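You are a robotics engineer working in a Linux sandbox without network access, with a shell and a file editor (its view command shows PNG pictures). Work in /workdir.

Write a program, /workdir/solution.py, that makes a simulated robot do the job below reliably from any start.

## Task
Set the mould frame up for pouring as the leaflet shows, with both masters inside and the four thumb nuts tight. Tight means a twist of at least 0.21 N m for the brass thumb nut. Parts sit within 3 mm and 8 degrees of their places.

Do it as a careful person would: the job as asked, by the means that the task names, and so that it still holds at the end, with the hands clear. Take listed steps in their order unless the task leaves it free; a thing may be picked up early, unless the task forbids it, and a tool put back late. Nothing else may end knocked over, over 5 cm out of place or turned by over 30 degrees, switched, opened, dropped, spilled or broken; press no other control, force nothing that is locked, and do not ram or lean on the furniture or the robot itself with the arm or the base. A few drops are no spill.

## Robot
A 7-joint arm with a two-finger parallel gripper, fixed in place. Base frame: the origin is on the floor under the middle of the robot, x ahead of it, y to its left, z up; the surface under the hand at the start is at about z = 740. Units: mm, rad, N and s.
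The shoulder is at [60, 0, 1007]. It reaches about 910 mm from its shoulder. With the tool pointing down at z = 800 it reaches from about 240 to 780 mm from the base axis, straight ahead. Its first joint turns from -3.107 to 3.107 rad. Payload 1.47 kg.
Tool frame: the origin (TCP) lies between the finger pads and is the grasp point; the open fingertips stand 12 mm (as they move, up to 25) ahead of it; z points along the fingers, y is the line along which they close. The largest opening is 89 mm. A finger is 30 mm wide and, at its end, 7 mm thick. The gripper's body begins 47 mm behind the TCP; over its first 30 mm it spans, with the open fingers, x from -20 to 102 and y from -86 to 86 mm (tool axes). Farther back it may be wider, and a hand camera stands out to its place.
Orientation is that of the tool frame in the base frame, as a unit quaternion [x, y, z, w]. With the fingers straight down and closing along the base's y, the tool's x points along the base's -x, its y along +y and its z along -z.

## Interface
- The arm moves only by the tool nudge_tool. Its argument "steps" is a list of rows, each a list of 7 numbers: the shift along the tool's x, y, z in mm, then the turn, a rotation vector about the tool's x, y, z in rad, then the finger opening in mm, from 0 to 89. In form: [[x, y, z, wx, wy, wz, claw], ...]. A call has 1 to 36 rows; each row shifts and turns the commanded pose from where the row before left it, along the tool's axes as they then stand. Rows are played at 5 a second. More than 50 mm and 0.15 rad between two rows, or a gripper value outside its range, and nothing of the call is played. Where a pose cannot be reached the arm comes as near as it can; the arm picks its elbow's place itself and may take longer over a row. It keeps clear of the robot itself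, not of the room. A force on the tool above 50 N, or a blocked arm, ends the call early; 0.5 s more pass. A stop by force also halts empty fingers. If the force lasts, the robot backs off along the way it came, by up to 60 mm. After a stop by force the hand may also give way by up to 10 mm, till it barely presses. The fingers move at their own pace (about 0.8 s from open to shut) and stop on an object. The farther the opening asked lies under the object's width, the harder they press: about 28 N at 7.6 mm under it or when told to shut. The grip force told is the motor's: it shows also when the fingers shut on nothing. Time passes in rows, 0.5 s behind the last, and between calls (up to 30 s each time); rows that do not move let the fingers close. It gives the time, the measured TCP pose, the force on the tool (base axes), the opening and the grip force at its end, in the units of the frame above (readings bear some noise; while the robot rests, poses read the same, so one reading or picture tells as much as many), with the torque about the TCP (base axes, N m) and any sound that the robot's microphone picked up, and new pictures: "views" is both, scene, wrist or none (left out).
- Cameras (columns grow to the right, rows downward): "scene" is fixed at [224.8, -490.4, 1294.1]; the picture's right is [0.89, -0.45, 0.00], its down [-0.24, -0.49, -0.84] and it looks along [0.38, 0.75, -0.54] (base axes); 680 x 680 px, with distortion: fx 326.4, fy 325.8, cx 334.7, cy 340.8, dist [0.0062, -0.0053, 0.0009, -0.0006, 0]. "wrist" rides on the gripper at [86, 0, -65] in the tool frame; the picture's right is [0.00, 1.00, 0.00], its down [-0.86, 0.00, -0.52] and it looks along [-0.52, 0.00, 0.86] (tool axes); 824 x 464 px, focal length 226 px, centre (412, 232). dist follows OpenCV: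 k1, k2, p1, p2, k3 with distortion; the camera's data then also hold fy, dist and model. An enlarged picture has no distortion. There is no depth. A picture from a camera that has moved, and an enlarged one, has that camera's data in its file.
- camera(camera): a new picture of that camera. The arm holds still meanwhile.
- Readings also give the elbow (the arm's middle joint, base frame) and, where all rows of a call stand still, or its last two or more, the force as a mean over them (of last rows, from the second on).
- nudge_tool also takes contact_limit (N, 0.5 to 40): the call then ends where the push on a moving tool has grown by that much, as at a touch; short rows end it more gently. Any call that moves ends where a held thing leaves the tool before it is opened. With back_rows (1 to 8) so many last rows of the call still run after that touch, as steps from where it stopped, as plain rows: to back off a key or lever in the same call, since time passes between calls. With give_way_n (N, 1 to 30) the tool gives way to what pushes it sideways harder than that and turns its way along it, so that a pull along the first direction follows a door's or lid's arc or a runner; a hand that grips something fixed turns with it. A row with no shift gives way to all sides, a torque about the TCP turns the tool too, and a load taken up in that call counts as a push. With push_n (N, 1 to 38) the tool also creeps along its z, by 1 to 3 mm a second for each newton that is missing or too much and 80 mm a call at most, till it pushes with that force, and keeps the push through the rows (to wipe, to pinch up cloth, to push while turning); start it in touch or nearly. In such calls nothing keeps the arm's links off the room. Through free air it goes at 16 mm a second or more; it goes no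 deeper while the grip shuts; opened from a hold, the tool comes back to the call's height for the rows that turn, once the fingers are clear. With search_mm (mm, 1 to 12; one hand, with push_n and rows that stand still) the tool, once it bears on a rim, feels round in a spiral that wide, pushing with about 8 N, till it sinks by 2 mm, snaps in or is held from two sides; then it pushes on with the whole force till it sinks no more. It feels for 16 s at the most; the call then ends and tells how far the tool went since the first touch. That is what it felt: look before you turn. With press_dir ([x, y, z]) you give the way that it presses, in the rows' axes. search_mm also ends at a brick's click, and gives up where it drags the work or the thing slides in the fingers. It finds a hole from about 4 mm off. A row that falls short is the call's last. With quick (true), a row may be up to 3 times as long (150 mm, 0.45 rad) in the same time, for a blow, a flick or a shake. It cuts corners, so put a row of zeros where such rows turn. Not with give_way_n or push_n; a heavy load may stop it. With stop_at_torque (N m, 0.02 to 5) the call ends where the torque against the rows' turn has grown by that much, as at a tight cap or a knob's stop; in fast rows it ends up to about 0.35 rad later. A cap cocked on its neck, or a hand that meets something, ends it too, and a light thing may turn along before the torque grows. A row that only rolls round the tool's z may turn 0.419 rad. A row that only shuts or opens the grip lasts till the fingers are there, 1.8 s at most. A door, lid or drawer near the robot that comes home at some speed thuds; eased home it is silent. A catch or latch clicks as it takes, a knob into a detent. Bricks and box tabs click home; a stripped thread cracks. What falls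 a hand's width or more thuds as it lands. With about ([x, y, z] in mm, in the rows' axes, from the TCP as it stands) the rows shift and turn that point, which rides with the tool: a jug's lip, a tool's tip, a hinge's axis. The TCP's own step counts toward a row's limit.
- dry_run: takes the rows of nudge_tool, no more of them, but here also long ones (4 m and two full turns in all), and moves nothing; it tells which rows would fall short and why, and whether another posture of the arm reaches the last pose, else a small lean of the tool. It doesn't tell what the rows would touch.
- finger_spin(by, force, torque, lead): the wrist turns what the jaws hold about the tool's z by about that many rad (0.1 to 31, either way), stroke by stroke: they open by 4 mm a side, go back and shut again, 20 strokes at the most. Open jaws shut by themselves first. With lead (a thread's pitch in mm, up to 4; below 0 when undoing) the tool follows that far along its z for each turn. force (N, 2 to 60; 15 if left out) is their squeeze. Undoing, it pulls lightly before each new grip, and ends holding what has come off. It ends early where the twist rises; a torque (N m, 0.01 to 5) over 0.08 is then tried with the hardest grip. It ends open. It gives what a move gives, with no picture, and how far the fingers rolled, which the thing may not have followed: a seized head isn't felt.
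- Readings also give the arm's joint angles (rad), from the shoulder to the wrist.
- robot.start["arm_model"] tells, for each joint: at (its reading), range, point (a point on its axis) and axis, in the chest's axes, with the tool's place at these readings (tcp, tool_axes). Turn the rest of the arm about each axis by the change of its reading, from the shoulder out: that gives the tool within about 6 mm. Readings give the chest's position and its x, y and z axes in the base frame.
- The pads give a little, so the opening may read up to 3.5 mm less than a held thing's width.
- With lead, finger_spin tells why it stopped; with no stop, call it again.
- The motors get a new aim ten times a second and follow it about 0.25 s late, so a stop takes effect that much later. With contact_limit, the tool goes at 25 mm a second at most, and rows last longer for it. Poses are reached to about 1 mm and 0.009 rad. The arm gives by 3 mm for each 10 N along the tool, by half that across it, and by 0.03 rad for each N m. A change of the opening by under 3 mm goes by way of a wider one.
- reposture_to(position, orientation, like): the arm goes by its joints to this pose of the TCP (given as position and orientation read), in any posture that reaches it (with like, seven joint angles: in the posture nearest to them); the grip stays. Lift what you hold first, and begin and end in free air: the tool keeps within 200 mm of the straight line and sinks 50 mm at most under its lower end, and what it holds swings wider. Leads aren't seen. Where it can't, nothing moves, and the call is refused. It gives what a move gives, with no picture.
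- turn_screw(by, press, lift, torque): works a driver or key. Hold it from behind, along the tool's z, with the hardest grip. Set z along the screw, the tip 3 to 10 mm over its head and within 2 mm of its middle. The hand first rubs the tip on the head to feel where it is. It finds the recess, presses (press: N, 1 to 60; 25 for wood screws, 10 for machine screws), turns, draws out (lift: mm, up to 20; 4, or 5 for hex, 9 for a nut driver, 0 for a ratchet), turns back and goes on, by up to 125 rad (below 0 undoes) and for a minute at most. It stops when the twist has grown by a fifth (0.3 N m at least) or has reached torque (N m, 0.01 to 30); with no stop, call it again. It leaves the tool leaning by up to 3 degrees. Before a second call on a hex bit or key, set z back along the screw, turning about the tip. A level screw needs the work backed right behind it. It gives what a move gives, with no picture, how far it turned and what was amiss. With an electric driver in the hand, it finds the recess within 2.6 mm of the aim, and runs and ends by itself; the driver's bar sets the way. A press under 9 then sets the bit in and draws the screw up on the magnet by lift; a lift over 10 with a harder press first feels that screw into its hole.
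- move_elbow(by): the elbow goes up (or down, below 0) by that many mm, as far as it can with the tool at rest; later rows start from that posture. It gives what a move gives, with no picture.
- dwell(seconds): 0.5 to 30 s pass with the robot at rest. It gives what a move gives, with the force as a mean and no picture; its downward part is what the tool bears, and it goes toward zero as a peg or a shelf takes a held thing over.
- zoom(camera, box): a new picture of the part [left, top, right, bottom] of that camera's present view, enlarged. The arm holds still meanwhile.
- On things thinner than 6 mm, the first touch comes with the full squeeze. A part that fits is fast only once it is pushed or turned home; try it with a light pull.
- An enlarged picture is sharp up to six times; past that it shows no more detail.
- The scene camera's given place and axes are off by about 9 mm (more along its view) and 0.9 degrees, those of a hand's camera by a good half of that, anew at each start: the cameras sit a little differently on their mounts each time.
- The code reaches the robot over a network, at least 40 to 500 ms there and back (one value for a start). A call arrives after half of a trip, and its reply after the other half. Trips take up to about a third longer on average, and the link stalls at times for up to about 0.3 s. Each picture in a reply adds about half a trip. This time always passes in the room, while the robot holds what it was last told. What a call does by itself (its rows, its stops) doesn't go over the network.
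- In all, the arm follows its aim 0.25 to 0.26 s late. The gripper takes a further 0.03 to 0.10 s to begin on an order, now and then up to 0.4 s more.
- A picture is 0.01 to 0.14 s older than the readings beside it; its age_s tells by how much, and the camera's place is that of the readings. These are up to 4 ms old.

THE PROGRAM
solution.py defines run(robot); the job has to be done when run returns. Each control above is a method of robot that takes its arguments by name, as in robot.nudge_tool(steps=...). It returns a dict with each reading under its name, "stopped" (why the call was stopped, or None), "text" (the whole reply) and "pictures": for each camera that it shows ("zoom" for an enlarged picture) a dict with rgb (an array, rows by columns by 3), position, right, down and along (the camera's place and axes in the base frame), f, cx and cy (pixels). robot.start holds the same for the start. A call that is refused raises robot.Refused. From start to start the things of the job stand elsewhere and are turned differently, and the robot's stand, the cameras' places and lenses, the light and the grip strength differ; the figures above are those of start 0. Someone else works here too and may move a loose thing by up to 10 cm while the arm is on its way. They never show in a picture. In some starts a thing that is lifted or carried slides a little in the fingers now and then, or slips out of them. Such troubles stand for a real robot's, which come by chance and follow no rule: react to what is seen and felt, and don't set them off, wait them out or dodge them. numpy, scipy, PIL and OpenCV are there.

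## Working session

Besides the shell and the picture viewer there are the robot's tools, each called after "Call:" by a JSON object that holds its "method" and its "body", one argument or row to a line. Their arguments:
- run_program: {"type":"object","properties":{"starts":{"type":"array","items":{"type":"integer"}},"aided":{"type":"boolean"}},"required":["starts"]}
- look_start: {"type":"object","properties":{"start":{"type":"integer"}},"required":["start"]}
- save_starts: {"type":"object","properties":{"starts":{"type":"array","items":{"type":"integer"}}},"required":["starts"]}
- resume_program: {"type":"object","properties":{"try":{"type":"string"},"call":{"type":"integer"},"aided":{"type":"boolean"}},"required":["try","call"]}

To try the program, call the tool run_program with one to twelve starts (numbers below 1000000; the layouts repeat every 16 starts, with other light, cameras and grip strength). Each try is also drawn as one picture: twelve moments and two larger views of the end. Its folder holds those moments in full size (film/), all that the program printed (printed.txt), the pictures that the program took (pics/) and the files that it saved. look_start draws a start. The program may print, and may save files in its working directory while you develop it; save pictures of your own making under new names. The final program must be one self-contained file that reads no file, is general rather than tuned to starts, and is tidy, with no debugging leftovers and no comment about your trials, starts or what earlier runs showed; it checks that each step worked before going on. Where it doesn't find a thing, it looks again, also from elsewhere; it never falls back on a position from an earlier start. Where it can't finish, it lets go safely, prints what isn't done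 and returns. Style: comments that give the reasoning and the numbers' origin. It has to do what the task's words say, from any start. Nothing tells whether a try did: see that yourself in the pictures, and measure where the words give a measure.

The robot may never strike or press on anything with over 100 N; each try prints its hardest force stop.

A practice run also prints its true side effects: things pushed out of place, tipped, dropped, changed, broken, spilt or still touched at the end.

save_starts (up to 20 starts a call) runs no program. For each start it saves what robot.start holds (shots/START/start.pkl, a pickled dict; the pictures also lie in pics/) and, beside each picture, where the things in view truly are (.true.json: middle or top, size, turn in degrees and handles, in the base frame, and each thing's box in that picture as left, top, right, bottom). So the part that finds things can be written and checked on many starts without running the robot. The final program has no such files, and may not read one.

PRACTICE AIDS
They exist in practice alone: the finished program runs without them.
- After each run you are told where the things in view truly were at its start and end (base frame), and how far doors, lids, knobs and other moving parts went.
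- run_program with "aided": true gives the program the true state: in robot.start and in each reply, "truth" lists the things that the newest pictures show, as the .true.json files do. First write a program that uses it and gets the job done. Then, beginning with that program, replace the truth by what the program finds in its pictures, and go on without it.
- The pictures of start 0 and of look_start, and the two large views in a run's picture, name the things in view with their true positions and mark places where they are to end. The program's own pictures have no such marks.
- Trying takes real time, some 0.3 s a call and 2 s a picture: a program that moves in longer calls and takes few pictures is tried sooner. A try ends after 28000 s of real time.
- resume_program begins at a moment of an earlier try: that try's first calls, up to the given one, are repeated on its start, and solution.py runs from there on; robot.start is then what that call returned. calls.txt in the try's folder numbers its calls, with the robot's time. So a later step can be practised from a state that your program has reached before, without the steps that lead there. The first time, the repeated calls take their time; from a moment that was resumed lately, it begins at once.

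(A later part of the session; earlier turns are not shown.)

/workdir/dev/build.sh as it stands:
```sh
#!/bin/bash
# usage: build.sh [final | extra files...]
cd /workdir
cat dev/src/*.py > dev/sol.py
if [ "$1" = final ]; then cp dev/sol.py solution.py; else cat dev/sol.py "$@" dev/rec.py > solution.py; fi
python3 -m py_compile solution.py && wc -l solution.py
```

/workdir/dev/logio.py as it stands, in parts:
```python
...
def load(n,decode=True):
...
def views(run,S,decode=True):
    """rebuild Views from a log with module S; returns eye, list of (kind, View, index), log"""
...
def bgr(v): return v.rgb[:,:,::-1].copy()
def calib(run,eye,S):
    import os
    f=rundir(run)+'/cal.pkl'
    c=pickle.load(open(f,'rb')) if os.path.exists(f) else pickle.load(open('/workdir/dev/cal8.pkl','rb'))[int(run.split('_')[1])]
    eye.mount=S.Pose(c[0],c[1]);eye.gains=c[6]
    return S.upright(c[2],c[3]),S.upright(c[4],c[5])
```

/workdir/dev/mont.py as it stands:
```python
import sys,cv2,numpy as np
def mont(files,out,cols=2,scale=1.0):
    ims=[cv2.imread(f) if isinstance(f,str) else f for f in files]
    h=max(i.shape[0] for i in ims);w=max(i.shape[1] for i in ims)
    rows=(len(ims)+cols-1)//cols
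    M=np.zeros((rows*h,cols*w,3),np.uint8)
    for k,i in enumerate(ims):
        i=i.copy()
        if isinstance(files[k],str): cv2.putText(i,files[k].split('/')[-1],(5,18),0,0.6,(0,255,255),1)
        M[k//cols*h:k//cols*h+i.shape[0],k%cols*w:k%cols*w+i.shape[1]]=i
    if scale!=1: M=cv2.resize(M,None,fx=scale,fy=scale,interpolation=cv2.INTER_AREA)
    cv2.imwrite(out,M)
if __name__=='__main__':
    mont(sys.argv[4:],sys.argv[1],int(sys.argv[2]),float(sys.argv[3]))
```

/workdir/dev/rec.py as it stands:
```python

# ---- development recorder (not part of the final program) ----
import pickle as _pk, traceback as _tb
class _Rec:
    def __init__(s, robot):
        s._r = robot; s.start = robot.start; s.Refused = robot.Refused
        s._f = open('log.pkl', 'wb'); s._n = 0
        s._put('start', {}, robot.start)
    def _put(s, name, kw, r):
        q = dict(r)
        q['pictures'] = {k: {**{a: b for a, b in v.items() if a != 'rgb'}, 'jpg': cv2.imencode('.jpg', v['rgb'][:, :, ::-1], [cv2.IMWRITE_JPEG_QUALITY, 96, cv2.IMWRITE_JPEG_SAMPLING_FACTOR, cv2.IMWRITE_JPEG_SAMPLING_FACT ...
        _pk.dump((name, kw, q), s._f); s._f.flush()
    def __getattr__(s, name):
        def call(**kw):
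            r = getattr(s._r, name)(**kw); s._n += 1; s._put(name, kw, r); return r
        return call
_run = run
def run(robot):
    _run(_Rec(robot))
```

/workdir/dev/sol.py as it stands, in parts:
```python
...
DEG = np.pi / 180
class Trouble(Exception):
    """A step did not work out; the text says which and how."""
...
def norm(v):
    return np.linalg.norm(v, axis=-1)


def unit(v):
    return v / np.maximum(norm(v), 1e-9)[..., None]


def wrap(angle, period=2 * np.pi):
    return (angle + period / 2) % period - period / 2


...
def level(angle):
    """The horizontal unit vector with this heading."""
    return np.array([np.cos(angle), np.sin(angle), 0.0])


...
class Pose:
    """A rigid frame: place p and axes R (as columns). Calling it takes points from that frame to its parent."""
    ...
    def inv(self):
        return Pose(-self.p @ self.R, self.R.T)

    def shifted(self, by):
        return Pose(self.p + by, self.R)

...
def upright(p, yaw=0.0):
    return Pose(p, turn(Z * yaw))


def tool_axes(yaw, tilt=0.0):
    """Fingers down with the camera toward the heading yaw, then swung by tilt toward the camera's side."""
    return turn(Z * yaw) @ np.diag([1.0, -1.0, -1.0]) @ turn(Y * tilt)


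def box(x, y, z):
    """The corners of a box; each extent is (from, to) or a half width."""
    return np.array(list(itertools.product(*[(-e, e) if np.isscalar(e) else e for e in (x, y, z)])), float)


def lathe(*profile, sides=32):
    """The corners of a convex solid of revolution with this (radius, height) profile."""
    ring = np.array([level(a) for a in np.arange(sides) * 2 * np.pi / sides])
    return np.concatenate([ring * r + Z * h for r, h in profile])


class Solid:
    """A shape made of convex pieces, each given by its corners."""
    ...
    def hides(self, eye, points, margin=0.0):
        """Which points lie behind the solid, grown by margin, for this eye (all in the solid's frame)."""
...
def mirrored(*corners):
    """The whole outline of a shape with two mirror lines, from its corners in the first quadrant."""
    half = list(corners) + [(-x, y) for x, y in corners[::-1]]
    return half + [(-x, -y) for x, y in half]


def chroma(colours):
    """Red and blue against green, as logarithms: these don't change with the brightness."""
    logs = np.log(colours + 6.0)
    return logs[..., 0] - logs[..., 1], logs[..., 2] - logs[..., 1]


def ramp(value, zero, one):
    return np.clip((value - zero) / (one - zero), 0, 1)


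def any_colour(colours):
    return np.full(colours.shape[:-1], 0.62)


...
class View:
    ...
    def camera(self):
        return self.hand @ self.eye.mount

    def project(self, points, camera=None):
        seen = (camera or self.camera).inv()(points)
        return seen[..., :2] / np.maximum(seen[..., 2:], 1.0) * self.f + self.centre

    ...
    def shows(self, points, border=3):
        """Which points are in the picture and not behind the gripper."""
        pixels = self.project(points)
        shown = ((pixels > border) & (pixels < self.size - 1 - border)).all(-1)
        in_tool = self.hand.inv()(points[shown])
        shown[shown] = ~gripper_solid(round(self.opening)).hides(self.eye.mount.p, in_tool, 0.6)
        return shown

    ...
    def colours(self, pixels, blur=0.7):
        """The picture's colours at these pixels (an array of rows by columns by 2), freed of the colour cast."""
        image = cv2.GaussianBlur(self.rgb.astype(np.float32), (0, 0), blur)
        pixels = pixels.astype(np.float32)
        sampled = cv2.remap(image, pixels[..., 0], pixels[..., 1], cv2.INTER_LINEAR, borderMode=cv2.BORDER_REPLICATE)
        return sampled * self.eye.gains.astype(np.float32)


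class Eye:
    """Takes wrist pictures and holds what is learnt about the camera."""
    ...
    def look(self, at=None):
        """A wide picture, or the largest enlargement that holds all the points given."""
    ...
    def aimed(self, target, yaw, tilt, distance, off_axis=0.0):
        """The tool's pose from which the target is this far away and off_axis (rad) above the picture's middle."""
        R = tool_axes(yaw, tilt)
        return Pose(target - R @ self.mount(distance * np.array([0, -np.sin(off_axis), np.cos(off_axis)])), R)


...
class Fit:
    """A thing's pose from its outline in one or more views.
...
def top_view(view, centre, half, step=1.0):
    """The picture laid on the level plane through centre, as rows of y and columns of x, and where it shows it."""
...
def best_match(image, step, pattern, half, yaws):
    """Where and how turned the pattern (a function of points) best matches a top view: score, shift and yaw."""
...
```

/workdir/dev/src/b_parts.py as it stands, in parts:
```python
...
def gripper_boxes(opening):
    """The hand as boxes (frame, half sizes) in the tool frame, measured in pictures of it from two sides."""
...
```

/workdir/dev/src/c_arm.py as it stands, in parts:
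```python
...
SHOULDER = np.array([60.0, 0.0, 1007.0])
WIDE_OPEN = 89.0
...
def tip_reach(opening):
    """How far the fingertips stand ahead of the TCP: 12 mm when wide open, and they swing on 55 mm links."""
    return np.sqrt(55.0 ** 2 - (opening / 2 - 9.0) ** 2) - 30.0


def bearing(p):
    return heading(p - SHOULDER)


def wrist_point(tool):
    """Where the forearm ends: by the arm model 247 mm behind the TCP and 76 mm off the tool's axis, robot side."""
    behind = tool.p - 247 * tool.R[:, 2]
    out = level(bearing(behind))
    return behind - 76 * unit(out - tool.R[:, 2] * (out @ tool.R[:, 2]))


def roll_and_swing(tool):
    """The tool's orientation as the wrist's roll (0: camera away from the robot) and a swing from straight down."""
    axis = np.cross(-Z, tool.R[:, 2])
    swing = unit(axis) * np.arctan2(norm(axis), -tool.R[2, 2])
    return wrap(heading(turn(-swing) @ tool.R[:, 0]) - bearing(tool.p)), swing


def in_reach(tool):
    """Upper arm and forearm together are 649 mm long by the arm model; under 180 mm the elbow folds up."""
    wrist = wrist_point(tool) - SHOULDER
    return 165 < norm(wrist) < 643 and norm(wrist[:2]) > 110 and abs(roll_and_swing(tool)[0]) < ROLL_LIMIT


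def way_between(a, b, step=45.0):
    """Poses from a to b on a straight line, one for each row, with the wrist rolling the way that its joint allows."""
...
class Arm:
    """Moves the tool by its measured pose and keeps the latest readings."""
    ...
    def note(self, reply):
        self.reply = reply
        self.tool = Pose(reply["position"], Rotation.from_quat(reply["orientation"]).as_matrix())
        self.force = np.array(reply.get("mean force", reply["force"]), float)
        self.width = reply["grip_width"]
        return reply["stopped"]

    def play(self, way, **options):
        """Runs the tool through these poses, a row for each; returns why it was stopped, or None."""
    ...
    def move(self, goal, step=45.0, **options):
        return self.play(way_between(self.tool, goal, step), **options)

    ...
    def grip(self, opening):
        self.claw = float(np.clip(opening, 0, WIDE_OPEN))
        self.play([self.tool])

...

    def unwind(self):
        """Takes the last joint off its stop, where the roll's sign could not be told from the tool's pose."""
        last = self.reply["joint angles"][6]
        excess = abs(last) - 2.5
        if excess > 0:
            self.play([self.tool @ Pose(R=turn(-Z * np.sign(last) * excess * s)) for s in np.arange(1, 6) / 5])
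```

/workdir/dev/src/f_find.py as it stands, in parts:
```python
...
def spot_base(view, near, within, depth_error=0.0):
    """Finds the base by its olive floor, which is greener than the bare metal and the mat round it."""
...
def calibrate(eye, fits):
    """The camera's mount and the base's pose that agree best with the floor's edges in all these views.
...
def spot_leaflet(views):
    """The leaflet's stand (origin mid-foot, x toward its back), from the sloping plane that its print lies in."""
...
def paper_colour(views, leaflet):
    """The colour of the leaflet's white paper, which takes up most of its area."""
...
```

```bash
cd /workdir/dev && python3 - <<'E'
s=open('src/b_parts.py').read()
s=s[:s.index('def any_colour')]
s+='''def tinted(*tints, strictness=1.0):
    """A function that tells how much colours lean from grey toward one of these (red, blue) chromas, from 0 to 1."""
    def likeness(colours):
        red, blue = chroma(colours)
        leans = [(red * r + blue * b - strictness * abs(red * b - blue * r)) / (r * r + b * b) for r, b in tints]
        return ramp(np.max(leans, axis=0), 0.25, 0.55)
    return likeness


def black(colours):
    red, blue = chroma(colours)
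    return ramp(colours.max(-1), 115, 75) * ramp(np.hypot(red + 0.03, blue - 0.1), 0.35, 0.2)


def acrylic(colours):
    """The clear walls take about a seventh of the red out of what lies behind them."""
    red, blue = chroma(colours)
    return ramp(red + 0.4 * blue, -0.03, -0.08) * ramp(red, -0.6, -0.4)


class Kind:
    """A sort of thing. Its frame has the origin under its middle and z up, as it stands in the mould."""

    count = 1
    period = 0.0  # it looks the same when turned by this; 0 if it is round
    rim = None  # the edges to fit, if not the silhouette
    samples = 140  # points on its silhouette
    good = 0.5  # the least quality of a fit that counts as seeing it
    marks = ()  # heights at which it shows its colour to the survey
    width = 0.0  # where the fingers take it
    tips = 0.0  # how high the fingertips stand on it

    def __init__(self, name, solid, likeness, **more):
        self.name, self.solid, self.likeness = name, solid, likeness
        self.radius, self.height = norm(solid.corners[:, :2]).max(), solid.corners[:, 2].max()
        self.__dict__.update(more)

    @functools.cached_property
    def skin(self):
        return self.solid.skin(np.clip(self.radius / 20, 3, 10))


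# Sizes and colours were measured in calibrated, enlarged pictures of the parts; white paper has a brightness of 200.
TABLE = 740.0
SEAT, FLOOR_TOP, PLATE_SEAT, PLATE_TOP, ROD_TOP = 16.0, 24.0, 76.0, 84.0, 97.0  # heights in the mould frame
RODS = [(x, y) for x in (-65, 65) for y in (-50, 50)]
KEY_HOLES = [(x, y) for x in (-40, 40) for y in (-30, 30)]
FLOOR_HOLES = [(x, y, 5.5) for x, y in KEY_HOLES] + [(-22, 0, 12.5), (24, 0, 9.5)]
RACK_SLOTS = (np.arange(4) - 1.5) * 36.7
LEAFLET_SLOPE = 60 * DEG
ROOM_WALL = 190.0  # behind the leaflet's foot, less 10 mm in case the stand is askew

FLOOR = Kind("mould floor", Solid(box(61.9, 46.9, (SEAT, FLOOR_TOP))), None,
             rim=rim(FLOOR_TOP, 8, [mirrored((61.9, 38.4), (53.4, 38.4), (53.4, 46.9))], FLOOR_HOLES))
BASE = Kind("mould frame base", Solid(box(85, 70, (0, SEAT)), *FLOOR.solid.pieces,
                                      *[lathe((3, SEAT), (3, ROD_TOP), sides=8) + (*rod, 0) for rod in RODS]), None)
LEAFLET_BOARD = Kind("leaflet", Solid(box((7, 307), 210, (-3, 0))), None,
                     rim=rim(0, 0, [[(7, -210), (307, -210), (307, 210), (7, 210)]], spacing=10))
LEAFLET = Kind("leaflet", Solid(np.r_[box((-4, 170), 214, 0), box((152, 170), 214, (270, 270))]), None)

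WOOD = tinted((0.23, -0.33))
RACK = Kind("rack", Solid(box(44.5, 70.5, (0, 20))), WOOD, period=np.pi)
CRADLE = Kind("cradle", Solid(box((-49, -37), 70, (0, 14)), box((37, 49), 70, (0, 14))), WOOD, period=np.pi)
BLOCK = Kind("wooden block", Solid(box(20, 20, (0, 30))), WOOD, period=np.pi / 2, marks=(10, 25))

KEY = Kind("blue key", Solid(lathe((4.5, 0), (5, 0.6), (5, 8)), lathe((6.9, 8), (6.9, 18.9), (5.7, 20.6), (3, 22))),
           tinted((-0.41, 0.46)), count=4, marks=(10, 17), width=14, tips=9.5)
TOADSTOOL = Kind("toadstool master", Solid(lathe((11.8, 0), (11.8, 8), (12.7, 14), (10, 28)),
                                           lathe((16.2, 28.3), (16.2, 31.3), (12.5, 38), (7.1, 42), (2, 44.5))),
                 tinted((0.7, -0.07)), marks=(32, 38), width=33, tips=18, good=0.25)
ACORN = Kind("acorn master", Solid(lathe((8.8, 0), (8.8, 10)), lathe((11.8, 10), (14, 15), (13.8, 20)),
                                   lathe((12.6, 20), (12.6, 31), (10.3, 36), (6, 40), (1, 44))),
             tinted((0.3, -0.52), (0.35, -0.2)), marks=(25, 35), width=28, tips=12, good=0.45)
POST = Kind("corner post", Solid(box(5.4, 5.4, (0, 60)), *[box(3.9, 3.9, (0, 60)) + (x, y, 0)
                                                           for x in (-7.05, 7.05) for y in (-7.05, 7.05)]),
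            black, count=4, period=np.pi / 2, marks=(10, 30, 52), width=22, tips=33)
SHORT_WALL, LONG_WALL = [Kind(name, Solid(box(half, 2.5, (0, 59))), acrylic, count=2, period=np.pi, samples=400,
                              width=5, tips=37, good=0.35) for name, half in (("short wall", 44), ("long wall", 59))]
PLATE = Kind("top plate", Solid(box(12, 37, (0, 8)), *[box(13, 37, (0, 8)) + X * x for x in (-65, 65)],
                                *[box(78, 13, (0, 8)) + Y * y for y in (-50, 50)]),
             tinted((-1.0, 0.1)), period=np.pi, width=24, tips=-4,
             rim=rim(8, 8, [mirrored((78, 63))] + [np.array(mirrored((20, 37))[::-1]) + (x, 0) for x in (-32, 32)],
                     [(*rod, 4.1) for rod in RODS] + [(0, 0, 5.7)]))
NUT = Kind("thumb nut", Solid(lathe((7, 0), (7, 4.3)), lathe((13.7, 4.3), (13.7, 13.4))),
           tinted((0.21, -0.92), strictness=1.5), count=4, marks=(7, 12), width=27.5, tips=3.5)
FUNNEL = Kind("funnel", Solid(lathe((4.4, 0), (4.4, 19)), lathe((8.3, 19), (8.3, 23)),
                              lathe((8.3, 23), (20, 39.6), (20, 49.7))),
              tinted((0.6, -0.85)), marks=(35, 45), width=40, tips=36)


class Thing:
    """Something on the table or in the mould, where it was last seen."""

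    def __init__(self, kind, pose):
        self.kind, self.pose = kind, pose

    @property
    def middle(self):
        return self.pose(self.kind.solid.middle)


'''
open('src/b_parts.py','w').write(s)
s=open('src/f_find.py').read()
s+='''def likely_spots(kind, views, leaflet, step=3.0):
    """Places on the table where the views agree on a patch of the thing's colour and size, the best first."""
    depths, sides = np.arange(-340, 200, step), np.arange(-560, 560, step)
    grid = leaflet(depths[:, None, None] * X + sides[None, :, None] * Y)
    total, looks = np.zeros(grid.shape[:2]), np.zeros(grid.shape[:2])
    for view in views:
        free = view.open_part
        stand = leaflet(LEAFLET.skin)
        stand = view.project(stand[view.camera.inv()(stand)[:, 2] > 10])
        if len(stand):  # the leaflet shows pictures of all the parts
            cv2.fillConvexPoly(free, cv2.convexHull(stand.astype(np.int32)), 0)
        layers = np.dstack([kind.likeness(view.rgb * view.eye.gains) * free, free]).astype(np.float32)
        for height in kind.marks:
            pixels = view.project(grid + Z * height).astype(np.float32)
            like, shown = cv2.remap(layers, pixels[..., 0], pixels[..., 1], cv2.INTER_LINEAR).transpose(2, 0, 1)
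            total, looks = total + like, looks + shown
    share = total / np.maximum(looks, min(len(views), 1.5) * len(kind.marks))
    size = kind.solid.size[0] / 2 / step
    patch = cv2.GaussianBlur(share, (0, 0), 0.4 * size) - cv2.GaussianBlur(share, (0, 0), 1.8 * size)
    peaks = (patch > 0.12) & (patch == cv2.dilate(patch, np.ones((2 * int(size) + 1,) * 2)))
    order = np.argsort(-patch[peaks])
    return list(zip(grid[peaks][order], patch[peaks][order]))


def fit_standing(kind, views, spot, spread, hiders=()):
    """The best fit of the thing standing near this spot, turned any way."""
    yaws = np.arange(0, kind.period, 0.27) if kind.period else [0.0]
    fits = [Fit(kind, views, upright(spot, yaw), (spread, spread, 0, 0, 0, 0.08 * bool(kind.period)), hiders=hiders)
            for yaw in yaws]
    return max(fits, key=lambda fit: fit.quality)


'''
open('src/f_find.py','w').write(s)
E
cat src/*.py > sol.py
cat > o_sur.py <<'E'
from logio import *
import sol as S,time
from sol import *
for s in (1,7,14,15):
    eye,V,L=views(f'8_{s}',S);base,leaf=calib(f'8_{s}',eye,S)
    W=[V[0]]+V[17:];T=L[0][2]['truth'];print('start',s)
    for k in (KEY,TOADSTOOL,POST,FUNNEL,NUT,ACORN,BLOCK):
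        t=time.time();sp=likely_spots(k,W,leaf);t1=time.time()-t;o=[]
        for p,sc in sp[:k.count+(6 if k in(ACORN,BLOCK) else 2)]:
            vs=sorted([v for v in W if v.shows(p[None]+Z*k.height/2,15)[0]],key=lambda v:norm(v.camera.p-p))[:4]
            if not vs: continue
            f=fit_standing(k,vs,p,2.5,[(LEAFLET.solid,leaf)])
            tr=min(T,key=lambda t:norm(f.pose.p[:2]-t['centre'][:2]));d=norm(f.pose.p[:2]-tr['centre'][:2])
            q=leaf.inv()(p)
            o.append(f"{sc:.2f}/{f.quality:.2f}"+(f"[{tr['name'][:5]} {d:.1f}]" if d<15 else f"({q[0]:.0f},{q[1]:.0f})"))
        print('  ',k.name[:8],len(sp),' '.join(o),f'{t1:.1f}+{time.time()-t-t1:.1f}s')
E
OMP_NUM_THREADS=1 timeout 550 python3 o_sur.py
```

```text
start 1
   blue key 4 0.73/0.92[blue  0.8] 0.73/0.92[blue  0.6] 0.73/0.94[blue  0.8] 0.73/0.98[blue  0.5] 0.1+0.2s
   toadstoo 1 0.67/0.51[toads 0.3] 0.1+0.0s
   corner p 13 0.57/0.82[slott 0.6] 0.52/0.63[slott 0.4] 0.52/0.63[slott 0.8] 0.42/0.58[slott 0.4] 0.24/0.17(-340,70) 0.20/0.11(-127,169) 0.2+2.1s
   funnel 5 0.73/0.60(-217,334) 0.38/0.15[acorn 2.4] 0.26/0.05(17,271) 0.1+0.2s
   thumb nu 6 0.79/0.84(-232,-257) 0.76/0.91(59,-344) 0.68/0.74(-61,-308) 0.66/0.59(-154,-386) 0.14/0.08(-211,349) 0.12/0.02(-244,379) 0.1+0.3s
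   acorn ma 21 0.71/0.93[acorn 0.6] 0.66/0.49[toads 2.4] 0.58/0.15(-214,331) 0.55/0.20(26,271) 0.37/0.41(-67,-302) 0.35/0.14(-157,-371) 0.34/0.51(-229,-251) 0.1+0.4s
   wooden b 31 0.69/0.65(29,277) 0.60/0.10[acorn 9.8] 0.56/0.10(-232,-254) 0.55/0.08(-64,-305) 0.54/0.07(56,-341) 0.51/0.06(-154,-380) 0.46/0.09(-214,340) 0.1+2.0s
start 7
   blue key 4 0.73/0.98[blue  0.4] 0.72/0.98[blue  0.2] 0.71/0.98[blue  0.8] 0.68/0.95[blue  1.8] 0.1+0.1s
   toadstoo 1 0.64/0.50[toads 0.4] 0.1+0.0s
   corner p 12 0.57/0.76[slott 0.1] 0.56/0.57[slott 1.1] 0.56/0.61[slott 1.0] 0.52/0.64[slott 0.5] 0.21/0.13(-340,154) 0.18/0.12(-85,178) 0.2+1.8s
   funnel 5 0.61/0.68(-22,334) 0.37/0.11[acorn 6.9] 0.16/0.03(29,274) 0.1+0.1s
   thumb nu 4 0.78/0.85(104,-248) 0.76/0.99(65,-329) 0.63/0.83(-88,-278) 0.56/0.73(-31,-299) 0.1+0.1s
   acorn ma 17 0.72/0.93[acorn 0.4] 0.62/0.57[toads 0.9] 0.59/0.21(-22,334) 0.50/0.23(41,274) 0.31/0.16(77,-260) 0.29/0.20(-103,-131) 0.28/0.12(44,-329) 0.1+0.3s
   wooden b 29 0.66/0.71(47,280) 0.61/0.09[acorn 8.1] 0.53/0.03(95,-251) 0.48/0.17(-10,343) 0.48/0.04(56,-326) 0.43/0.09(-91,-275) 0.37/0.06(-118,244) 0.1+1.4s
start 14
   blue key 4 0.72/1.00[blue  0.5] 0.72/0.98[blue  0.4] 0.71/0.89[blue  0.2] 0.69/0.96[blue  1.1] 0.1+0.1s
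   toadstoo 1 0.69/0.60[toads 0.6] 0.1+0.0s
   corner p 11 0.53/0.83[slott 0.7] 0.52/0.80[slott 0.7] 0.50/0.86[slott 0.5] 0.49/0.84[slott 0.7] 0.28/0.15(-340,280) 0.15/0.13(-286,448) 0.2+1.6s
   funnel 4 0.61/0.82(116,364) 0.36/0.18[acorn 5.1] 0.19/0.04(14,337) 0.1+0.1s
   thumb nu 8 0.77/0.94(-247,-110) 0.74/1.00(101,-320) 0.70/0.87(-175,-203) 0.67/0.71(-157,-269) 0.19/0.07(197,391) 0.16/0.04(176,361) 0.1+0.2s
   acorn ma 18 0.72/0.96[acorn 0.4] 0.68/0.53[toads 1.2] 0.59/0.23(122,367) 0.46/0.25(14,334) 0.33/0.12(80,-314) 0.27/0.32(-163,-260) 0.27/0.50(-247,-107) 0.1+0.3s
   wooden b 30 0.66/0.58(26,343) 0.61/0.12[acorn 11.2] 0.52/0.07(92,-317) 0.50/0.18(131,370) 0.50/0.10(-247,-110) 0.48/0.07(-175,-203) 0.48/0.07(-160,-266) 0.1+1.5s
start 15
   blue key 5 0.72/0.91[blue  0.8] 0.69/0.99[blue  0.3] 0.69/0.92[blue  0.6] 0.61/0.89[blue  1.5] 0.15/0.11[slott 5.7] 0.1+0.2s
   toadstoo 1 0.67/0.56[toads 0.4] 0.1+0.0s
   corner p 15 0.57/0.76[slott 0.7] 0.56/0.63[slott 0.4] 0.54/0.67[slott 0.6] 0.45/0.51[slott 0.9] 0.31/0.12(-340,25) 0.22/0.17(-340,148) 0.2+1.8s
   funnel 8 0.60/0.67(107,271) 0.44/0.12[acorn 5.6] 0.22/0.04(11,274) 0.1+0.1s
   thumb nu 7 0.80/0.86(-247,-197) 0.68/0.70(-166,-383) 0.64/0.84(-1,-347) 0.63/0.88(-13,-401) 0.21/0.10(155,244) 0.21/0.07(173,265) 0.1+0.2s
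   acorn ma 23 0.73/0.94[acorn 1.1] 0.66/0.42[toads 1.1] 0.55/0.23(113,274) 0.49/0.20(26,274) 0.37/0.24(-16,-344) 0.35/0.46(-244,-191) 0.35/0.10(-169,-365) 0.1+0.3s
   wooden b 26 0.69/0.61(29,274) 0.60/0.12[acorn 12.5] 0.55/0.35(134,277) 0.55/0.12(-244,-194) 0.52/0.10(-7,-347) 0.51/0.02(-16,-401) 0.50/0.06(-166,-377) 0.1+1.5s
```

```bash
cd /workdir/dev && python3 - <<'E'
s=open('src/b_parts.py').read()
s=s.replace('''    tips = 0.0  # how high the fingertips stand on it
''','''    tips = 0.0  # how high on it the fingertips stand in a straight grip
    waist = 0.0  # the height at which a slanting grip takes it
    across = 0.0  # the heading of the pads on it
''')
s=s.replace("width=14, tips=9.5)","width=14, tips=9.5, waist=14)")
s=s.replace("width=33, tips=18, good=0.25)","width=33, tips=23.5, waist=30, good=0.25)")
s=s.replace("width=28, tips=12, good=0.45)","width=25.2, tips=23.5, waist=28)")
s=s.replace("width=22, tips=33)","width=22, tips=33, waist=48, good=0.35)")
s=s.replace("width=5, tips=37, good=0.35) for","width=5, tips=37, waist=48, good=0.35)\n                         for")
s=s.replace("width=24, tips=-4,","width=24, tips=-4, waist=4, across=np.pi / 2,\n             marks=(20,),")
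s=s.replace("width=27.5, tips=3.5)","width=27.5, tips=3.5, waist=8.5)")
s=s.replace("width=40, tips=36)","width=40, tips=36, waist=44.5, good=0.4)")
s=s.replace('''RACK = Kind("rack", Solid(box(44.5, 70.5, (0, 20))), WOOD, period=np.pi)''','''RACK = Kind("rack", Solid(box(44.5, 70.5, (0, 20))), lambda colours: np.maximum(WOOD(colours), acrylic(colours)),
            marks=(8, 20))''')
s=s.replace('''box((37, 49), 70, (0, 14))), WOOD, period=np.pi)''','''box((37, 49), 70, (0, 14))), WOOD)''')
s=s.replace("period=np.pi / 2, marks=(10, 25))","period=np.pi / 2, marks=(10, 25), good=0.4)")
open('src/b_parts.py','w').write(s)

s=open('src/f_find.py').read()
s+='''def nearest_views(views, point, leaflet, most=4):
    """The views that show this point from nearest by."""
    back = leaflet.inv()
    showing = [view for view in views if view.shows(point[None], 10)[0]
               and not LEAFLET.solid.hides(back(view.camera.p), back(point[None]))[0]]
    return sorted(showing, key=lambda view: norm(view.camera.p - point))[:most]


def on_plate(points):
    x, y = abs(points[..., 0]), abs(points[..., 1])
    return (x < 78) & (y < 63) & ~((x > 12) & (x < 52) & (y < 37))


def spot_plate(views, near, hiders=()):
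    """The top plate, lying near this spot on its cradle or on the table."""
    fits = []
    for height in (CRADLE.height, 0):
        image, shown = top_view(views[0], near + Z * (height + PLATE.height), 190, 2.5)
        _, shift, yaw = best_match(PLATE.likeness(image) * shown, 2.5, on_plate, 105, np.arange(0, 180, 4) * DEG)
        fits.append(Fit(PLATE, views, upright(near + Z * height + shift, yaw), (2, 2, 0, 0, 0, 0.03), hiders=hiders))
    return max(fits, key=lambda fit: fit.quality)


def on_rack(points):
    x, y = points[..., 0], points[..., 1]
    return (abs(x) < 44.5) & (abs(y) < 70.5) & (abs(y[..., None] - RACK_SLOTS).min(-1) > 3)


def spot_rack(view, near):
    """The rack and the walls that stand in it, from straight above, where the walls don't hide each other."""
    image, shown = top_view(view, near + Z * RACK.height, 150, 1.5)
    score, shift, yaw = best_match(WOOD(image) * shown, 1.5, on_rack, 90, np.arange(0, 180, 2) * DEG)
    print('rack', round(score, 2), shift.round(), yaw / DEG)
    if score < 0.45:
        return []
    things = [Thing(RACK, upright(near + shift, yaw))]
    for slot in RACK_SLOTS:
        pose = things[0].pose @ Pose((0, slot, 8))
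        for kind in (LONG_WALL, SHORT_WALL):
            # Seen from above, the top corners of a wall stand out over the mat, clear of the rack.
            ends = pose([(side * (kind.radius - inset), 0, 57) for side in (-1, 1) for inset in (3, 5, 7)])
            if acrylic(view.colours(view.project(ends[None]))).mean() > 0.4:
                things.append(Thing(kind, pose))
                break
    return things


'''
open('src/f_find.py','w').write(s)
E
cat > src/g_plan.py <<'E'
# ---------------------------------------------------------------------------------------------------------------------
# Planning grips and ways that keep clear of everything
# ---------------------------------------------------------------------------------------------------------------------

CRUISE = TABLE + ROD_TOP + 24  # nothing but the leaflet is higher than a nut on the tip of a rod


class Hand:
    """The room that the hand takes up at some opening, with the thing it holds if any."""

    def __init__(self, opening, load=None):
        boxes = gripper_boxes(opening)
        if load:
            boxes.append((Pose(load.middle, load.pose.R), load.kind.solid.size / 2))
        self.axes = np.concatenate([frame.R for frame, _ in boxes], 1)
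        self.middles = np.concatenate([frame.p @ frame.R for frame, _ in boxes])
        self.halves = np.concatenate([half for _, half in boxes])
        self.corners = np.concatenate([frame(box(*half)) for frame, half in boxes])

    def distances(self, points):
        beyond = (abs(points @ self.axes - self.middles) - self.halves).reshape(len(points), len(self.halves) // 3, 3)
        return (norm(np.maximum(beyond, 0)) + np.minimum(beyond.max(2), 0)).min(1)

    def raised(self, tool, height=CRUISE):
        """The tool lifted till all of the hand is above this height."""
        return tool.shifted(Z * max(0, height - tool(self.corners)[:, 2].min()))


class Obstacles:
    """The things to keep clear of, as points on their surfaces."""

    def __init__(self, things, leaflet):
        self.things, self.leaflet = things, leaflet
        self.points = [thing.pose(thing.kind.skin) for thing in things]
        self.middles = np.array([thing.middle for thing in things])
        self.radii = np.array([norm(thing.kind.solid.size) / 2 for thing in things])

    def gaps(self, hand, tool, most=25.0):
        """How near the hand or the forearm comes to the table, to the room's wall and to each thing close by."""
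        corners, back, wrist = tool(hand.corners), tool.inv(), wrist_point(tool)
        gaps = [corners[:, 2].min() - TABLE, ROOM_WALL - self.leaflet.inv()(corners)[:, 0].max()]
        low, high = corners.min(0) - most, corners.max(0) + most
        for i in np.nonzero(hand.distances(back(self.middles)) < self.radii + most)[0]:
            points = self.points[i][((self.points[i] > low) & (self.points[i] < high)).all(1)]
            gaps.append(hand.distances(back(points)).min(initial=most))
        if wrist[2] < TABLE + 250:  # only a slanting hand brings the forearm, 110 mm thick, down among things
            points, along = np.concatenate(self.points) - wrist, unit(SHOULDER - wrist)
            gaps.append(norm(points - np.clip(points @ along, 0, 250)[:, None] * along).min() - 55)
        return np.minimum(gaps, most)

    def best_of(self, choices, hand):
        """Of (tool pose, cost) pairs, the pose that the hand can best come down to; None if there is none.

        Nothing here overhangs, so the way down is clear if the pose and the last stretch before it are.
        """
        best, least = None, np.inf
        for tool, cost in sorted(choices, key=lambda choice: choice[1]):
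            roll = abs(roll_and_swing(tool)[0])
            cost += 0.01 * roll + max(0, roll - 2.5)
            if cost < least and tool.R[2, 2] < -0.55 and in_reach(tool) and in_reach(hand.raised(tool)):
                gaps = self.gaps(hand, tool)
                cost += (1 / np.maximum(gaps[1:], 0.1) - 1 / 25).sum()
                if cost < least and gaps.min() > 0.8 and all(
                        self.gaps(hand, tool.shifted(Z * up)).min() > 0.8 for up in (10, 25, 45)):
                    best, least = tool, cost
        return best

    def route(self, hand, start, goal):
        """A way between two raised poses: straight, or else higher or nearer to the robot, round the leaflet."""
        wanted = min(12, self.gaps(hand, start).min() - 1, self.gaps(hand, goal).min() - 1)
        ways = []
        for back, up in ((0, 0), (0, 50), (70, 30), (140, 30), (70, 120), (160, 120), (70, 200)):
            shift = Z * up - self.leaflet.R[:, 0] * back
            stops = [start, *[pose.shifted(shift) for pose in (start, goal) if up and in_reach(pose.shifted(shift))], goal]
            legs = list(zip(stops, stops[1:]))
            fine = [pose for a, b in legs for pose in way_between(a, b, 15)]
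            gap = min(self.gaps(hand, pose).min() for pose in fine)
            ways.append((gap, [pose for a, b in legs for pose in way_between(a, b)]))
            if gap > wanted:
                break
        gap, way = max(ways, key=lambda pair: pair[0])
        if gap < min(wanted, 3):
            raise Trouble("there is no clear way for the hand")
        return way


def turns_of(kind):
    return np.arange(0, 2 * np.pi - 0.01, kind.period or 10 * DEG)


def grips_on(thing):
    """The tool poses that hold the thing, each with a cost: a straight grip is best.

    A slanting one reaches farther, or picks up what has fallen over. It takes the thing with the middle of the pads
    or, where that would bring them too low, with a corner of them.
    """
    kind, tip = thing.kind, tip_reach(thing.kind.width)
    ways = [(0, (0, 0, tip), kind.tips, 0)] + [(0, (x, 0, tip), kind.tips, 0.3) for x in (-6, 6)]
    for tilt in np.array([-45, -25, -12, 12, 22, 30, 38, 46, 54]) * DEG:
        ways += [(tilt, (x, 0, tip - depth), kind.waist, 1 + 2 * abs(tilt) + cost)
                 for x, depth, cost in ((0, 12, 0), (-10, 4.5, 0.3), (10, 4.5, 0.3), (-12, 3.5, 0.6), (12, 3.5, 0.6))]
    grips = []
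    for (tilt, pad_point, height, cost), yaw in itertools.product(ways, turns_of(kind) + kind.across):
        R = tool_axes(yaw, tilt)
        grips.append((thing.pose @ Pose(Z * height - R @ pad_point, R), cost))
    return grips


E
cat > src/h_bench.py <<'E'
# ---------------------------------------------------------------------------------------------------------------------
# Getting to know the bench
# ---------------------------------------------------------------------------------------------------------------------

LOOSE_KINDS = (KEY, TOADSTOOL, POST, FUNNEL, NUT, BLOCK, ACORN)  # those with the most telling colours first


class Bench:
    """What stands where on the table, kept up to date by looking; and moving about above it."""

    def __init__(self, arm):
        self.arm, self.eye = arm, Eye(arm)
        self.base = self.leaflet = None
        self.loose = []  # parts not yet fitted, and their stands
        self.fitted = []  # parts in the mould
        self.load = None  # the part in the fingers, its pose being in the tool frame

    def things(self, but=None):
        return [thing for thing in (self.base, self.leaflet, *self.loose, *self.fitted) if thing is not but]

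    def obstacles(self, but=None):
        return Obstacles(self.things(but), self.leaflet.pose)

    def hiders(self, view, near, but=None):
        """The solids, with their poses, that might stand between the camera and this point."""
        things = self.things(but)
        if self.load and self.load is not but:
            things.append(Thing(self.load.kind, view.hand @ self.load.pose))
        return [(thing.kind.solid, thing.pose) for thing in things
                if norm((thing.middle - near)[:2]) < thing.kind.radius + 130]

    def travel(self, goal):
        """Goes up to where the hand is above everything, and on to this pose, which has to be as high."""
        hand = Hand(self.arm.width, self.load)
        start = hand.raised(self.arm.tool)
        if start.p[2] > self.arm.tool.p[2] + 3:
            self.arm.move(start, 25)
        self.arm.lift_elbow()
        if self.arm.play(self.obstacles().route(hand, self.arm.tool, goal)):
            raise Trouble("the arm was stopped on its way: " + self.arm.reply["stopped"])

    def find_base(self):
        """Looks out over the table from close to the robot till the base is seen; returns that view."""
        arm = self.arm
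        arm.unwind()
        side, ahead = np.sign(roll_and_swing(arm.tool)[0]), bearing(arm.tool.p)
        for out, swing in ((320, 0), (400, 0), (340, 0.5), (340, -0.5), (340, 1.0), (340, -1.0)):
            way = level(ahead + swing)
            arm.move(Pose(SHOULDER + way * out + Z * 70, tool_axes(ahead + swing + side * 2.8)))
            view = self.eye.look()
            fit = spot_base(view, np.r_[(SHOULDER + way * (out + 100))[:2], TABLE], 400, 12)
            if fit.quality > 0.55 and fit.seen > 0.6:
                self.base = Thing(BASE, upright(np.r_[fit.pose.p[:2], TABLE]))
                return view
        raise Trouble("the mould frame is nowhere to be seen")

    def study_base(self, first_view):
        """Calibrates the camera on the base from all sides, and finds the leaflet behind it.

        The hand stays right over the base meanwhile, where the job itself needs free room.
        """
        arm, eye = self.arm, self.eye
        side, fits, wides = np.sign(roll_and_swing(arm.tool)[0]), [], [first_view]
        for roll, tilt, distance, aside in ((2.7, 0, 300, 0), (2.7, 0, 200, 60), (1.57, -0.3, 210, 0), (1.0, 0.3, 190, -50),
                                            (0, 0.45, 220, 0), (-1.57, 0.5, 200, 0), (-1.2, 0, 200, -50),
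                                            (-2.7, 0, 200, -60), (-2.7, -0.15, 290, 0)):
            floor = self.base.pose.p + Z * FLOOR_TOP
            goal = eye.aimed(floor, bearing(floor) + side * roll, tilt, distance, 0.08)
            arm.move(Hand(arm.width).raised(goal.shifted(goal.R[:, 1] * aside * side), CRUISE + 10))
            arm.lift_elbow()
            if abs(roll) > 2:
                wides.append(eye.look())
            fit = spot_base(eye.look(floor + box(77, 77, 0)), self.base.pose.p, 25, 3 if fits else 12)
            if fit.quality < 0.65 or fits and norm((fit.pose.p - floor)[:2]) > 12:
                fit = spot_base(eye.look(), self.base.pose.p, 130, 12)
                if fit.quality > 0.55 and norm((fit.pose.p - floor)[:2]) > 12:  # someone has moved it
                    self.base.pose, fits = upright(np.r_[fit.pose.p[:2], TABLE]), []
                continue
            fits.append(fit)
            self.base.pose, scatter = calibrate(eye, fits)
        leaflet = spot_leaflet(wides) if len(fits) > 5 and scatter < 2 else None
        if leaflet:
            self.leaflet = Thing(LEAFLET, leaflet)
            eye.gains = eye.gains * 200 / paper_colour(wides, leaflet)
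        return bool(leaflet)

    def look_from(self, depth, side, yaw):
        """A wide view from high over this spot of the table (in the leaflet's frame), as far as the arm reaches."""
        out = self.leaflet.pose((depth, side, 0)) - SHOULDER
        p = np.r_[SHOULDER[:2] + unit(out[:2]) * np.clip(norm(out[:2]), 280, 630), TABLE + 225]
        roll = np.clip(wrap(self.leaflet.pose.yaw + yaw - bearing(p)), -2.7, 2.7)
        goal, hand, obstacles = Pose(p, tool_axes(bearing(p) + roll)), Hand(self.arm.width, self.load), self.obstacles()
        for _ in range(8):
            if obstacles.gaps(hand, goal).min() < 20:
                goal = goal.shifted(-20 * self.leaflet.pose.R[:, 0])
        self.travel(goal)
        return self.eye.look()

    def look_down_on(self, point, height, half):
        """An enlarged view of a square round the point, from this high straight above it."""
        hand = Hand(self.arm.width, self.load)
        roll = roll_and_swing(self.arm.tool)[0]
        choices = [(self.eye.aimed(point, bearing(point) + yaw, tilt, height, 0.543 - tilt), 0.05 * abs(yaw - roll))
                   for yaw in np.arange(-2.5, 2.6, 0.25) for tilt in (0.25,)]
        goal = self.obstacles().best_of(choices, hand)
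        if goal is None:
            raise Trouble("the camera can't be brought over a spot")
        self.travel(hand.raised(goal))
        return self.eye.look(point + box(half, half, 0))

    def lacking(self):
        """The kinds of which fewer are known than the job has."""
        known = [thing.kind for thing in self.loose + self.fitted + [self.load] * bool(self.load)]
        return [kind for kind in (*LOOSE_KINDS, PLATE, SHORT_WALL, LONG_WALL)
                if kind is not BLOCK and known.count(kind) < kind.count]

    def survey(self):
        """Finds all that is not in the mould yet; what is missed is looked for again from other sides."""
        self.travel(Hand(self.arm.width).raised(self.arm.tool))
        self.arm.grip(WIDE_OPEN)
        views = []
        for stations in ([(-100, 330, -2.7), (-140, 170, -2.9), (-140, 0, -2.7), (-140, -170, 2.9), (-100, -340, 2.7)],
                         [(30, -400, -1.6), (-230, -300, 0), (-220, 0, 0), (-230, 300, 0), (30, 380, 1.6)]):
            if roll_and_swing(self.arm.tool)[0] * stations[0][1] < 0:
                stations.reverse()
            views += [self.look_from(*station) for station in stations]
            self.take_stock(views)
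            if not self.lacking():
                break

    def take_stock(self, views):
        self.loose, leaflet = [], self.leaflet.pose
        for kind in (PLATE, RACK, *LOOSE_KINDS):
            wanted = kind.count - sum(thing.kind is kind for thing in self.fitted)
            for spot, _ in likely_spots(kind, views, leaflet)[:14] if wanted else []:
                near = nearest_views(views, spot + Z * kind.height / 2, leaflet)
                if not wanted or not near or any(thing.covers(spot) for thing in self.things()):
                    continue
                hiders = self.hiders(near[0], spot)
                if kind is RACK:
                    found = spot_rack(self.look_down_on(spot + Z * 40, 210, 95), spot)
                else:
                    fit = spot_plate(near, spot, hiders) if kind is PLATE else fit_standing(kind, near, spot, 2.5, hiders)
                    found = [Thing(kind, fit.pose)] if fit.quality > kind.good else []
                self.loose += found
                wanted -= bool(found)


E
python3 - <<'E'
s=open('src/b_parts.py').read()
s=s.rstrip()+'''

    def covers(self, spot):
        """Whether it stands over this spot of the table."""
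        back = self.pose.inv()
        return Solid(self.kind.solid.corners).hides(back(spot + 500 * Z), back(spot[None] - Z))[0]


'''
open('src/b_parts.py','w').write(s)
s=open('src/c_arm.py').read()
s=s.replace('''    def unwind(self):''','''    def lift_elbow(self):
        """The elbow drifts sideways over many moves, which uses up the wrist's roll; this brings it back up."""
        elbow = np.array(self.reply["elbow"]) - SHOULDER
        if abs(elbow @ level(bearing(wrist_point(self.tool)) + np.pi / 2)) > 110:
            self.note(self.robot.move_elbow(by=150))

    def unwind(self):''')
open('src/c_arm.py','w').write(s)
E
cat > t_sur.py <<'E'
def dump(b, name='cal.pkl'):
    import pickle; e=b.eye
    pickle.dump((e.mount.p,e.mount.R,b.base.pose.p,b.base.pose.yaw,b.leaflet.pose.p,b.leaflet.pose.yaw,e.gains,[(t.kind.name,t.pose.p,t.pose.R) for t in b.loose],[(t.kind.name,t.pose.p,t.pose.R) for t in b.fitted]),open(name,'wb'))
def run(robot):
    b = Bench(Arm(robot))
    print(b.study_base(b.find_base()))
    b.survey(); dump(b)
    print([k.name for k in b.lacking()], len(b.loose))
E
./build.sh dev/t_sur.py
```

```text
1185 solution.py
```

Call:
{"method": "run_program", "body": {
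  "starts": [0,5],
  "aided": true
}}

```text
start 0: the program ran to its end; ended at 99 s after 80 calls; force stops 0; side effects: none; picture: runs/010_start0/film.png
truly, at the start (base frame, mm): mould frame base middle [435.0, 274.0, 788.0], turned -53.0 degrees; toadstool master middle [262.0, 209.0, 762.0], turned -45.0 degrees; acorn master middle [318.0, 188.0, 762.0], turned 17.0 degrees; blue register key middle [219.0, 302.0, 751.0], turned -161.0 degrees; blue register key middle [789.0, 85.0, 751.0], turned 173.0 degrees; blue register key middle [384.0, 116.0, 751.0], turned -151.0 degrees; blue register key middle [675.0, 112.0, 751.0], turned -26.0 degrees; slotted corner post middle [299.0, 251.0, 770.0], turned 47.0 degrees; slotted corner post middle [180.0, 354.0, 770.0], turned 156.0 degrees; slotted corner post middle [234.0, 508.0, 770.0], turned 26.0 degrees; slotted corner post middle [364.0, 160.0, 770.0], turned 47.0 degrees; short acrylic wall middle [516.0, 116.0, 778.0], turned -49.0 degrees; short acrylic wall middle [543.0, 140.0, 778.0], turned -49.0 degrees; long acrylic wall middle [571.0, 165.0, 778.0], turned -49.0 degrees; long acrylic wall middle [599.0, 189.0, 778.0], turned -49.0 degrees; teal top plate middle [300.0, 409.0, 758.0], turned -45.0 degrees
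truly, at the end (base frame, mm): mould frame base middle [435.0, 274.0, 788.0], turned -53.0 degrees; toadstool master middle [262.0, 209.0, 762.0], turned -45.0 degrees; acorn master middle [318.0, 188.0, 762.0], turned 17.0 degrees; blue register key middle [219.0, 302.0, 751.0], turned -161.0 degrees; blue register key middle [789.0, 85.0, 751.0], turned 173.0 degrees; blue register key middle [384.0, 116.0, 751.0], turned -151.0 degrees; blue register key middle [675.0, 112.0, 751.0], turned -26.0 degrees; slotted corner post middle [299.0, 251.0, 770.0], turned 47.0 degrees; slotted corner post middle [180.0, 354.0, 770.0], turned 156.0 degrees; slotted corner post middle [364.0, 160.0, 770.0], turned 47.0 degrees; short acrylic wall middle [516.0, 116.0, 778.0], turned -49.0 degrees; short acrylic wall middle [543.0, 140.0, 778.0], turned -49.0 degrees; long acrylic wall middle [571.0, 165.0, 778.0], turned -49.0 degrees; long acrylic wall middle [599.0, 189.0, 778.0], turned -49.0 degrees; teal top plate middle [300.0, 409.0, 758.0], turned -45.0 degrees; orange pouring cone middle [298.0, 573.0, 765.0], turned 74.0 degrees
True
rack 0.46 [-32.  38.   0.] 62.0
rack 0.45 [-50.  26.   0.] 40.0
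rack 0.46 [ 36. -60.   0.] 134.0
['short wall', 'long wall'] 18

start 5: the program ran to its end; ended at 101 s after 63 calls; force stops 0; side effects: none; picture: runs/010_start5/film.png
truly, at the start (base frame, mm): mould frame base middle [426.0, 426.0, 788.0], turned -46.0 degrees; toadstool master middle [90.0, 543.0, 762.0], turned -155.0 degrees; acorn master middle [359.0, 276.0, 762.0], turned 129.0 degrees; blue register key middle [260.0, 467.0, 751.0], turned -40.0 degrees; blue register key middle [438.0, 251.0, 751.0], turned 125.0 degrees; blue register key middle [340.0, 376.0, 751.0], turned 137.0 degrees; blue register key middle [693.0, 182.0, 751.0], turned 107.0 degrees; slotted corner post middle [324.0, 784.0, 770.0], turned 26.0 degrees; slotted corner post middle [190.0, 472.0, 770.0], turned 5.0 degrees; slotted corner post middle [139.0, 633.0, 770.0], turned -178.0 degrees; slotted corner post middle [277.0, 353.0, 770.0], turned -120.0 degrees; short acrylic wall middle [498.0, 267.0, 778.0], turned -45.0 degrees; short acrylic wall middle [524.0, 293.0, 778.0], turned -45.0 degrees; long acrylic wall middle [550.0, 319.0, 778.0], turned -45.0 degrees; long acrylic wall middle [576.0, 345.0, 778.0], turned -45.0 degrees; teal top plate middle [271.0, 599.0, 758.0], turned -47.0 degrees
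truly, at the end (base frame, mm): mould frame base middle [426.0, 426.0, 788.0], turned -46.0 degrees; toadstool master middle [90.0, 543.0, 762.0], turned -155.0 degrees; acorn master middle [359.0, 276.0, 762.0], turned 129.0 degrees; blue register key middle [260.0, 467.0, 751.0], turned -40.0 degrees; blue register key middle [438.0, 251.0, 751.0], turned 125.0 degrees; blue register key middle [340.0, 376.0, 751.0], turned 137.0 degrees; blue register key middle [693.0, 182.0, 751.0], turned 107.0 degrees; slotted corner post middle [324.0, 784.0, 770.0], turned 26.0 degrees; slotted corner post middle [190.0, 472.0, 770.0], turned 5.0 degrees; slotted corner post middle [139.0, 633.0, 770.0], turned -178.0 degrees; slotted corner post middle [277.0, 353.0, 770.0], turned -120.0 degrees; short acrylic wall middle [498.0, 267.0, 778.0], turned -45.0 degrees; short acrylic wall middle [524.0, 293.0, 778.0], turned -45.0 degrees; long acrylic wall middle [550.0, 319.0, 778.0], turned -45.0 degrees; long acrylic wall middle [576.0, 345.0, 778.0], turned -45.0 degrees; teal top plate middle [271.0, 599.0, 758.0], turned -47.0 degrees
True
rack 0.34 [-36.  42.   0.] 59.99999999999999
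rack 0.58 [-60. -27.   0.] 136.0
[] 22
```

```bash
cd /workdir/dev
OMP_NUM_THREADS=1 python3 -c "
from logio import *
from mont import mont
import sol as S
from sol import *
ims=[]
for r in ('10_0','10_5'):
    eye,V,L=views(r,S);base,leaf=calib(r,eye,S);print(eye.gains,[(i,v.kind[0]) for i,v in enumerate(V)][13:],[n for n,_,_ in L].count('move_elbow'))
    W=V[14:19]
    print([(leaf.inv()(p)[:2].round(),round(s,2)) for p,s in likely_spots(RACK,W,leaf)])
    for v in (V[17],V[-1]):
        c=cv2.GaussianBlur(v.rgb*eye.gains,(0,0),0.7)
        ims+=[bgr(v),(np.dstack([acrylic(c),0*c[...,0],WOOD(c)])*255).astype(np.uint8)]
mont(ims,'../pics/m.png',2,0.8)
"
```

```text
[1.06 1.08 1.2 ] [(13, 'z'), (14, 'w'), (15, 'w'), (16, 'w'), (17, 'w'), (18, 'w'), (19, 'z'), (20, 'w'), (21, 'w'), (22, 'w'), (23, 'w'), (24, 'w'), (25, 'z'), (26, 'z')] 0
[(array([ 32., 283.]), np.float64(0.64)), (array([ -49., -182.]), np.float64(0.58)), (array([-340.,  232.]), np.float64(0.57)), (array([-76.,  13.]), np.float64(0.46)), (array([-133.,  400.]), np.float64(0.35)), (array([-94., 244.]), np.float64(0.26)), (array([-340.,  340.]), np.float64(0.24)), (array([ -46., -311.]), np.float64(0.2)), (array([-241.,   43.]), np.float64(0.2)), (array([-151., -269.]), np.float64(0.14)), (array([-94., 166.]), np.float64(0.13)), (array([-304., -380.]), np.float64(0.13))]
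[1.34 1.37 1.46] [(13, 'z'), (14, 'w'), (15, 'w'), (16, 'w'), (17, 'w'), (18, 'w'), (19, 'z'), (20, 'z')] 0
[(array([ 32., 277.]), np.float64(0.65)), (array([ -40., -212.]), np.float64(0.51)), (array([-340., -344.]), np.float64(0.42)), (array([-73., -17.]), np.float64(0.42)), (array([-340.,  229.]), np.float64(0.38)), (array([-340.,  157.]), np.float64(0.38)), (array([-151.,  403.]), np.float64(0.35)), (array([-145.,  484.]), np.float64(0.33)), (array([-193.,  238.]), np.float64(0.32)), (array([-328.,   55.]), np.float64(0.31)), (array([-340., -188.]), np.float64(0.31)), (array([-181., -371.]), np.float64(0.2)), (array([-85., 253.]), np.float64(0.2)), (array([-250.,  -80.]), np.float64(0.16)), (array([-250., -365.]), np.float64(0.16)), (array([-328.,  484.]), np.float64(0.15))]
```

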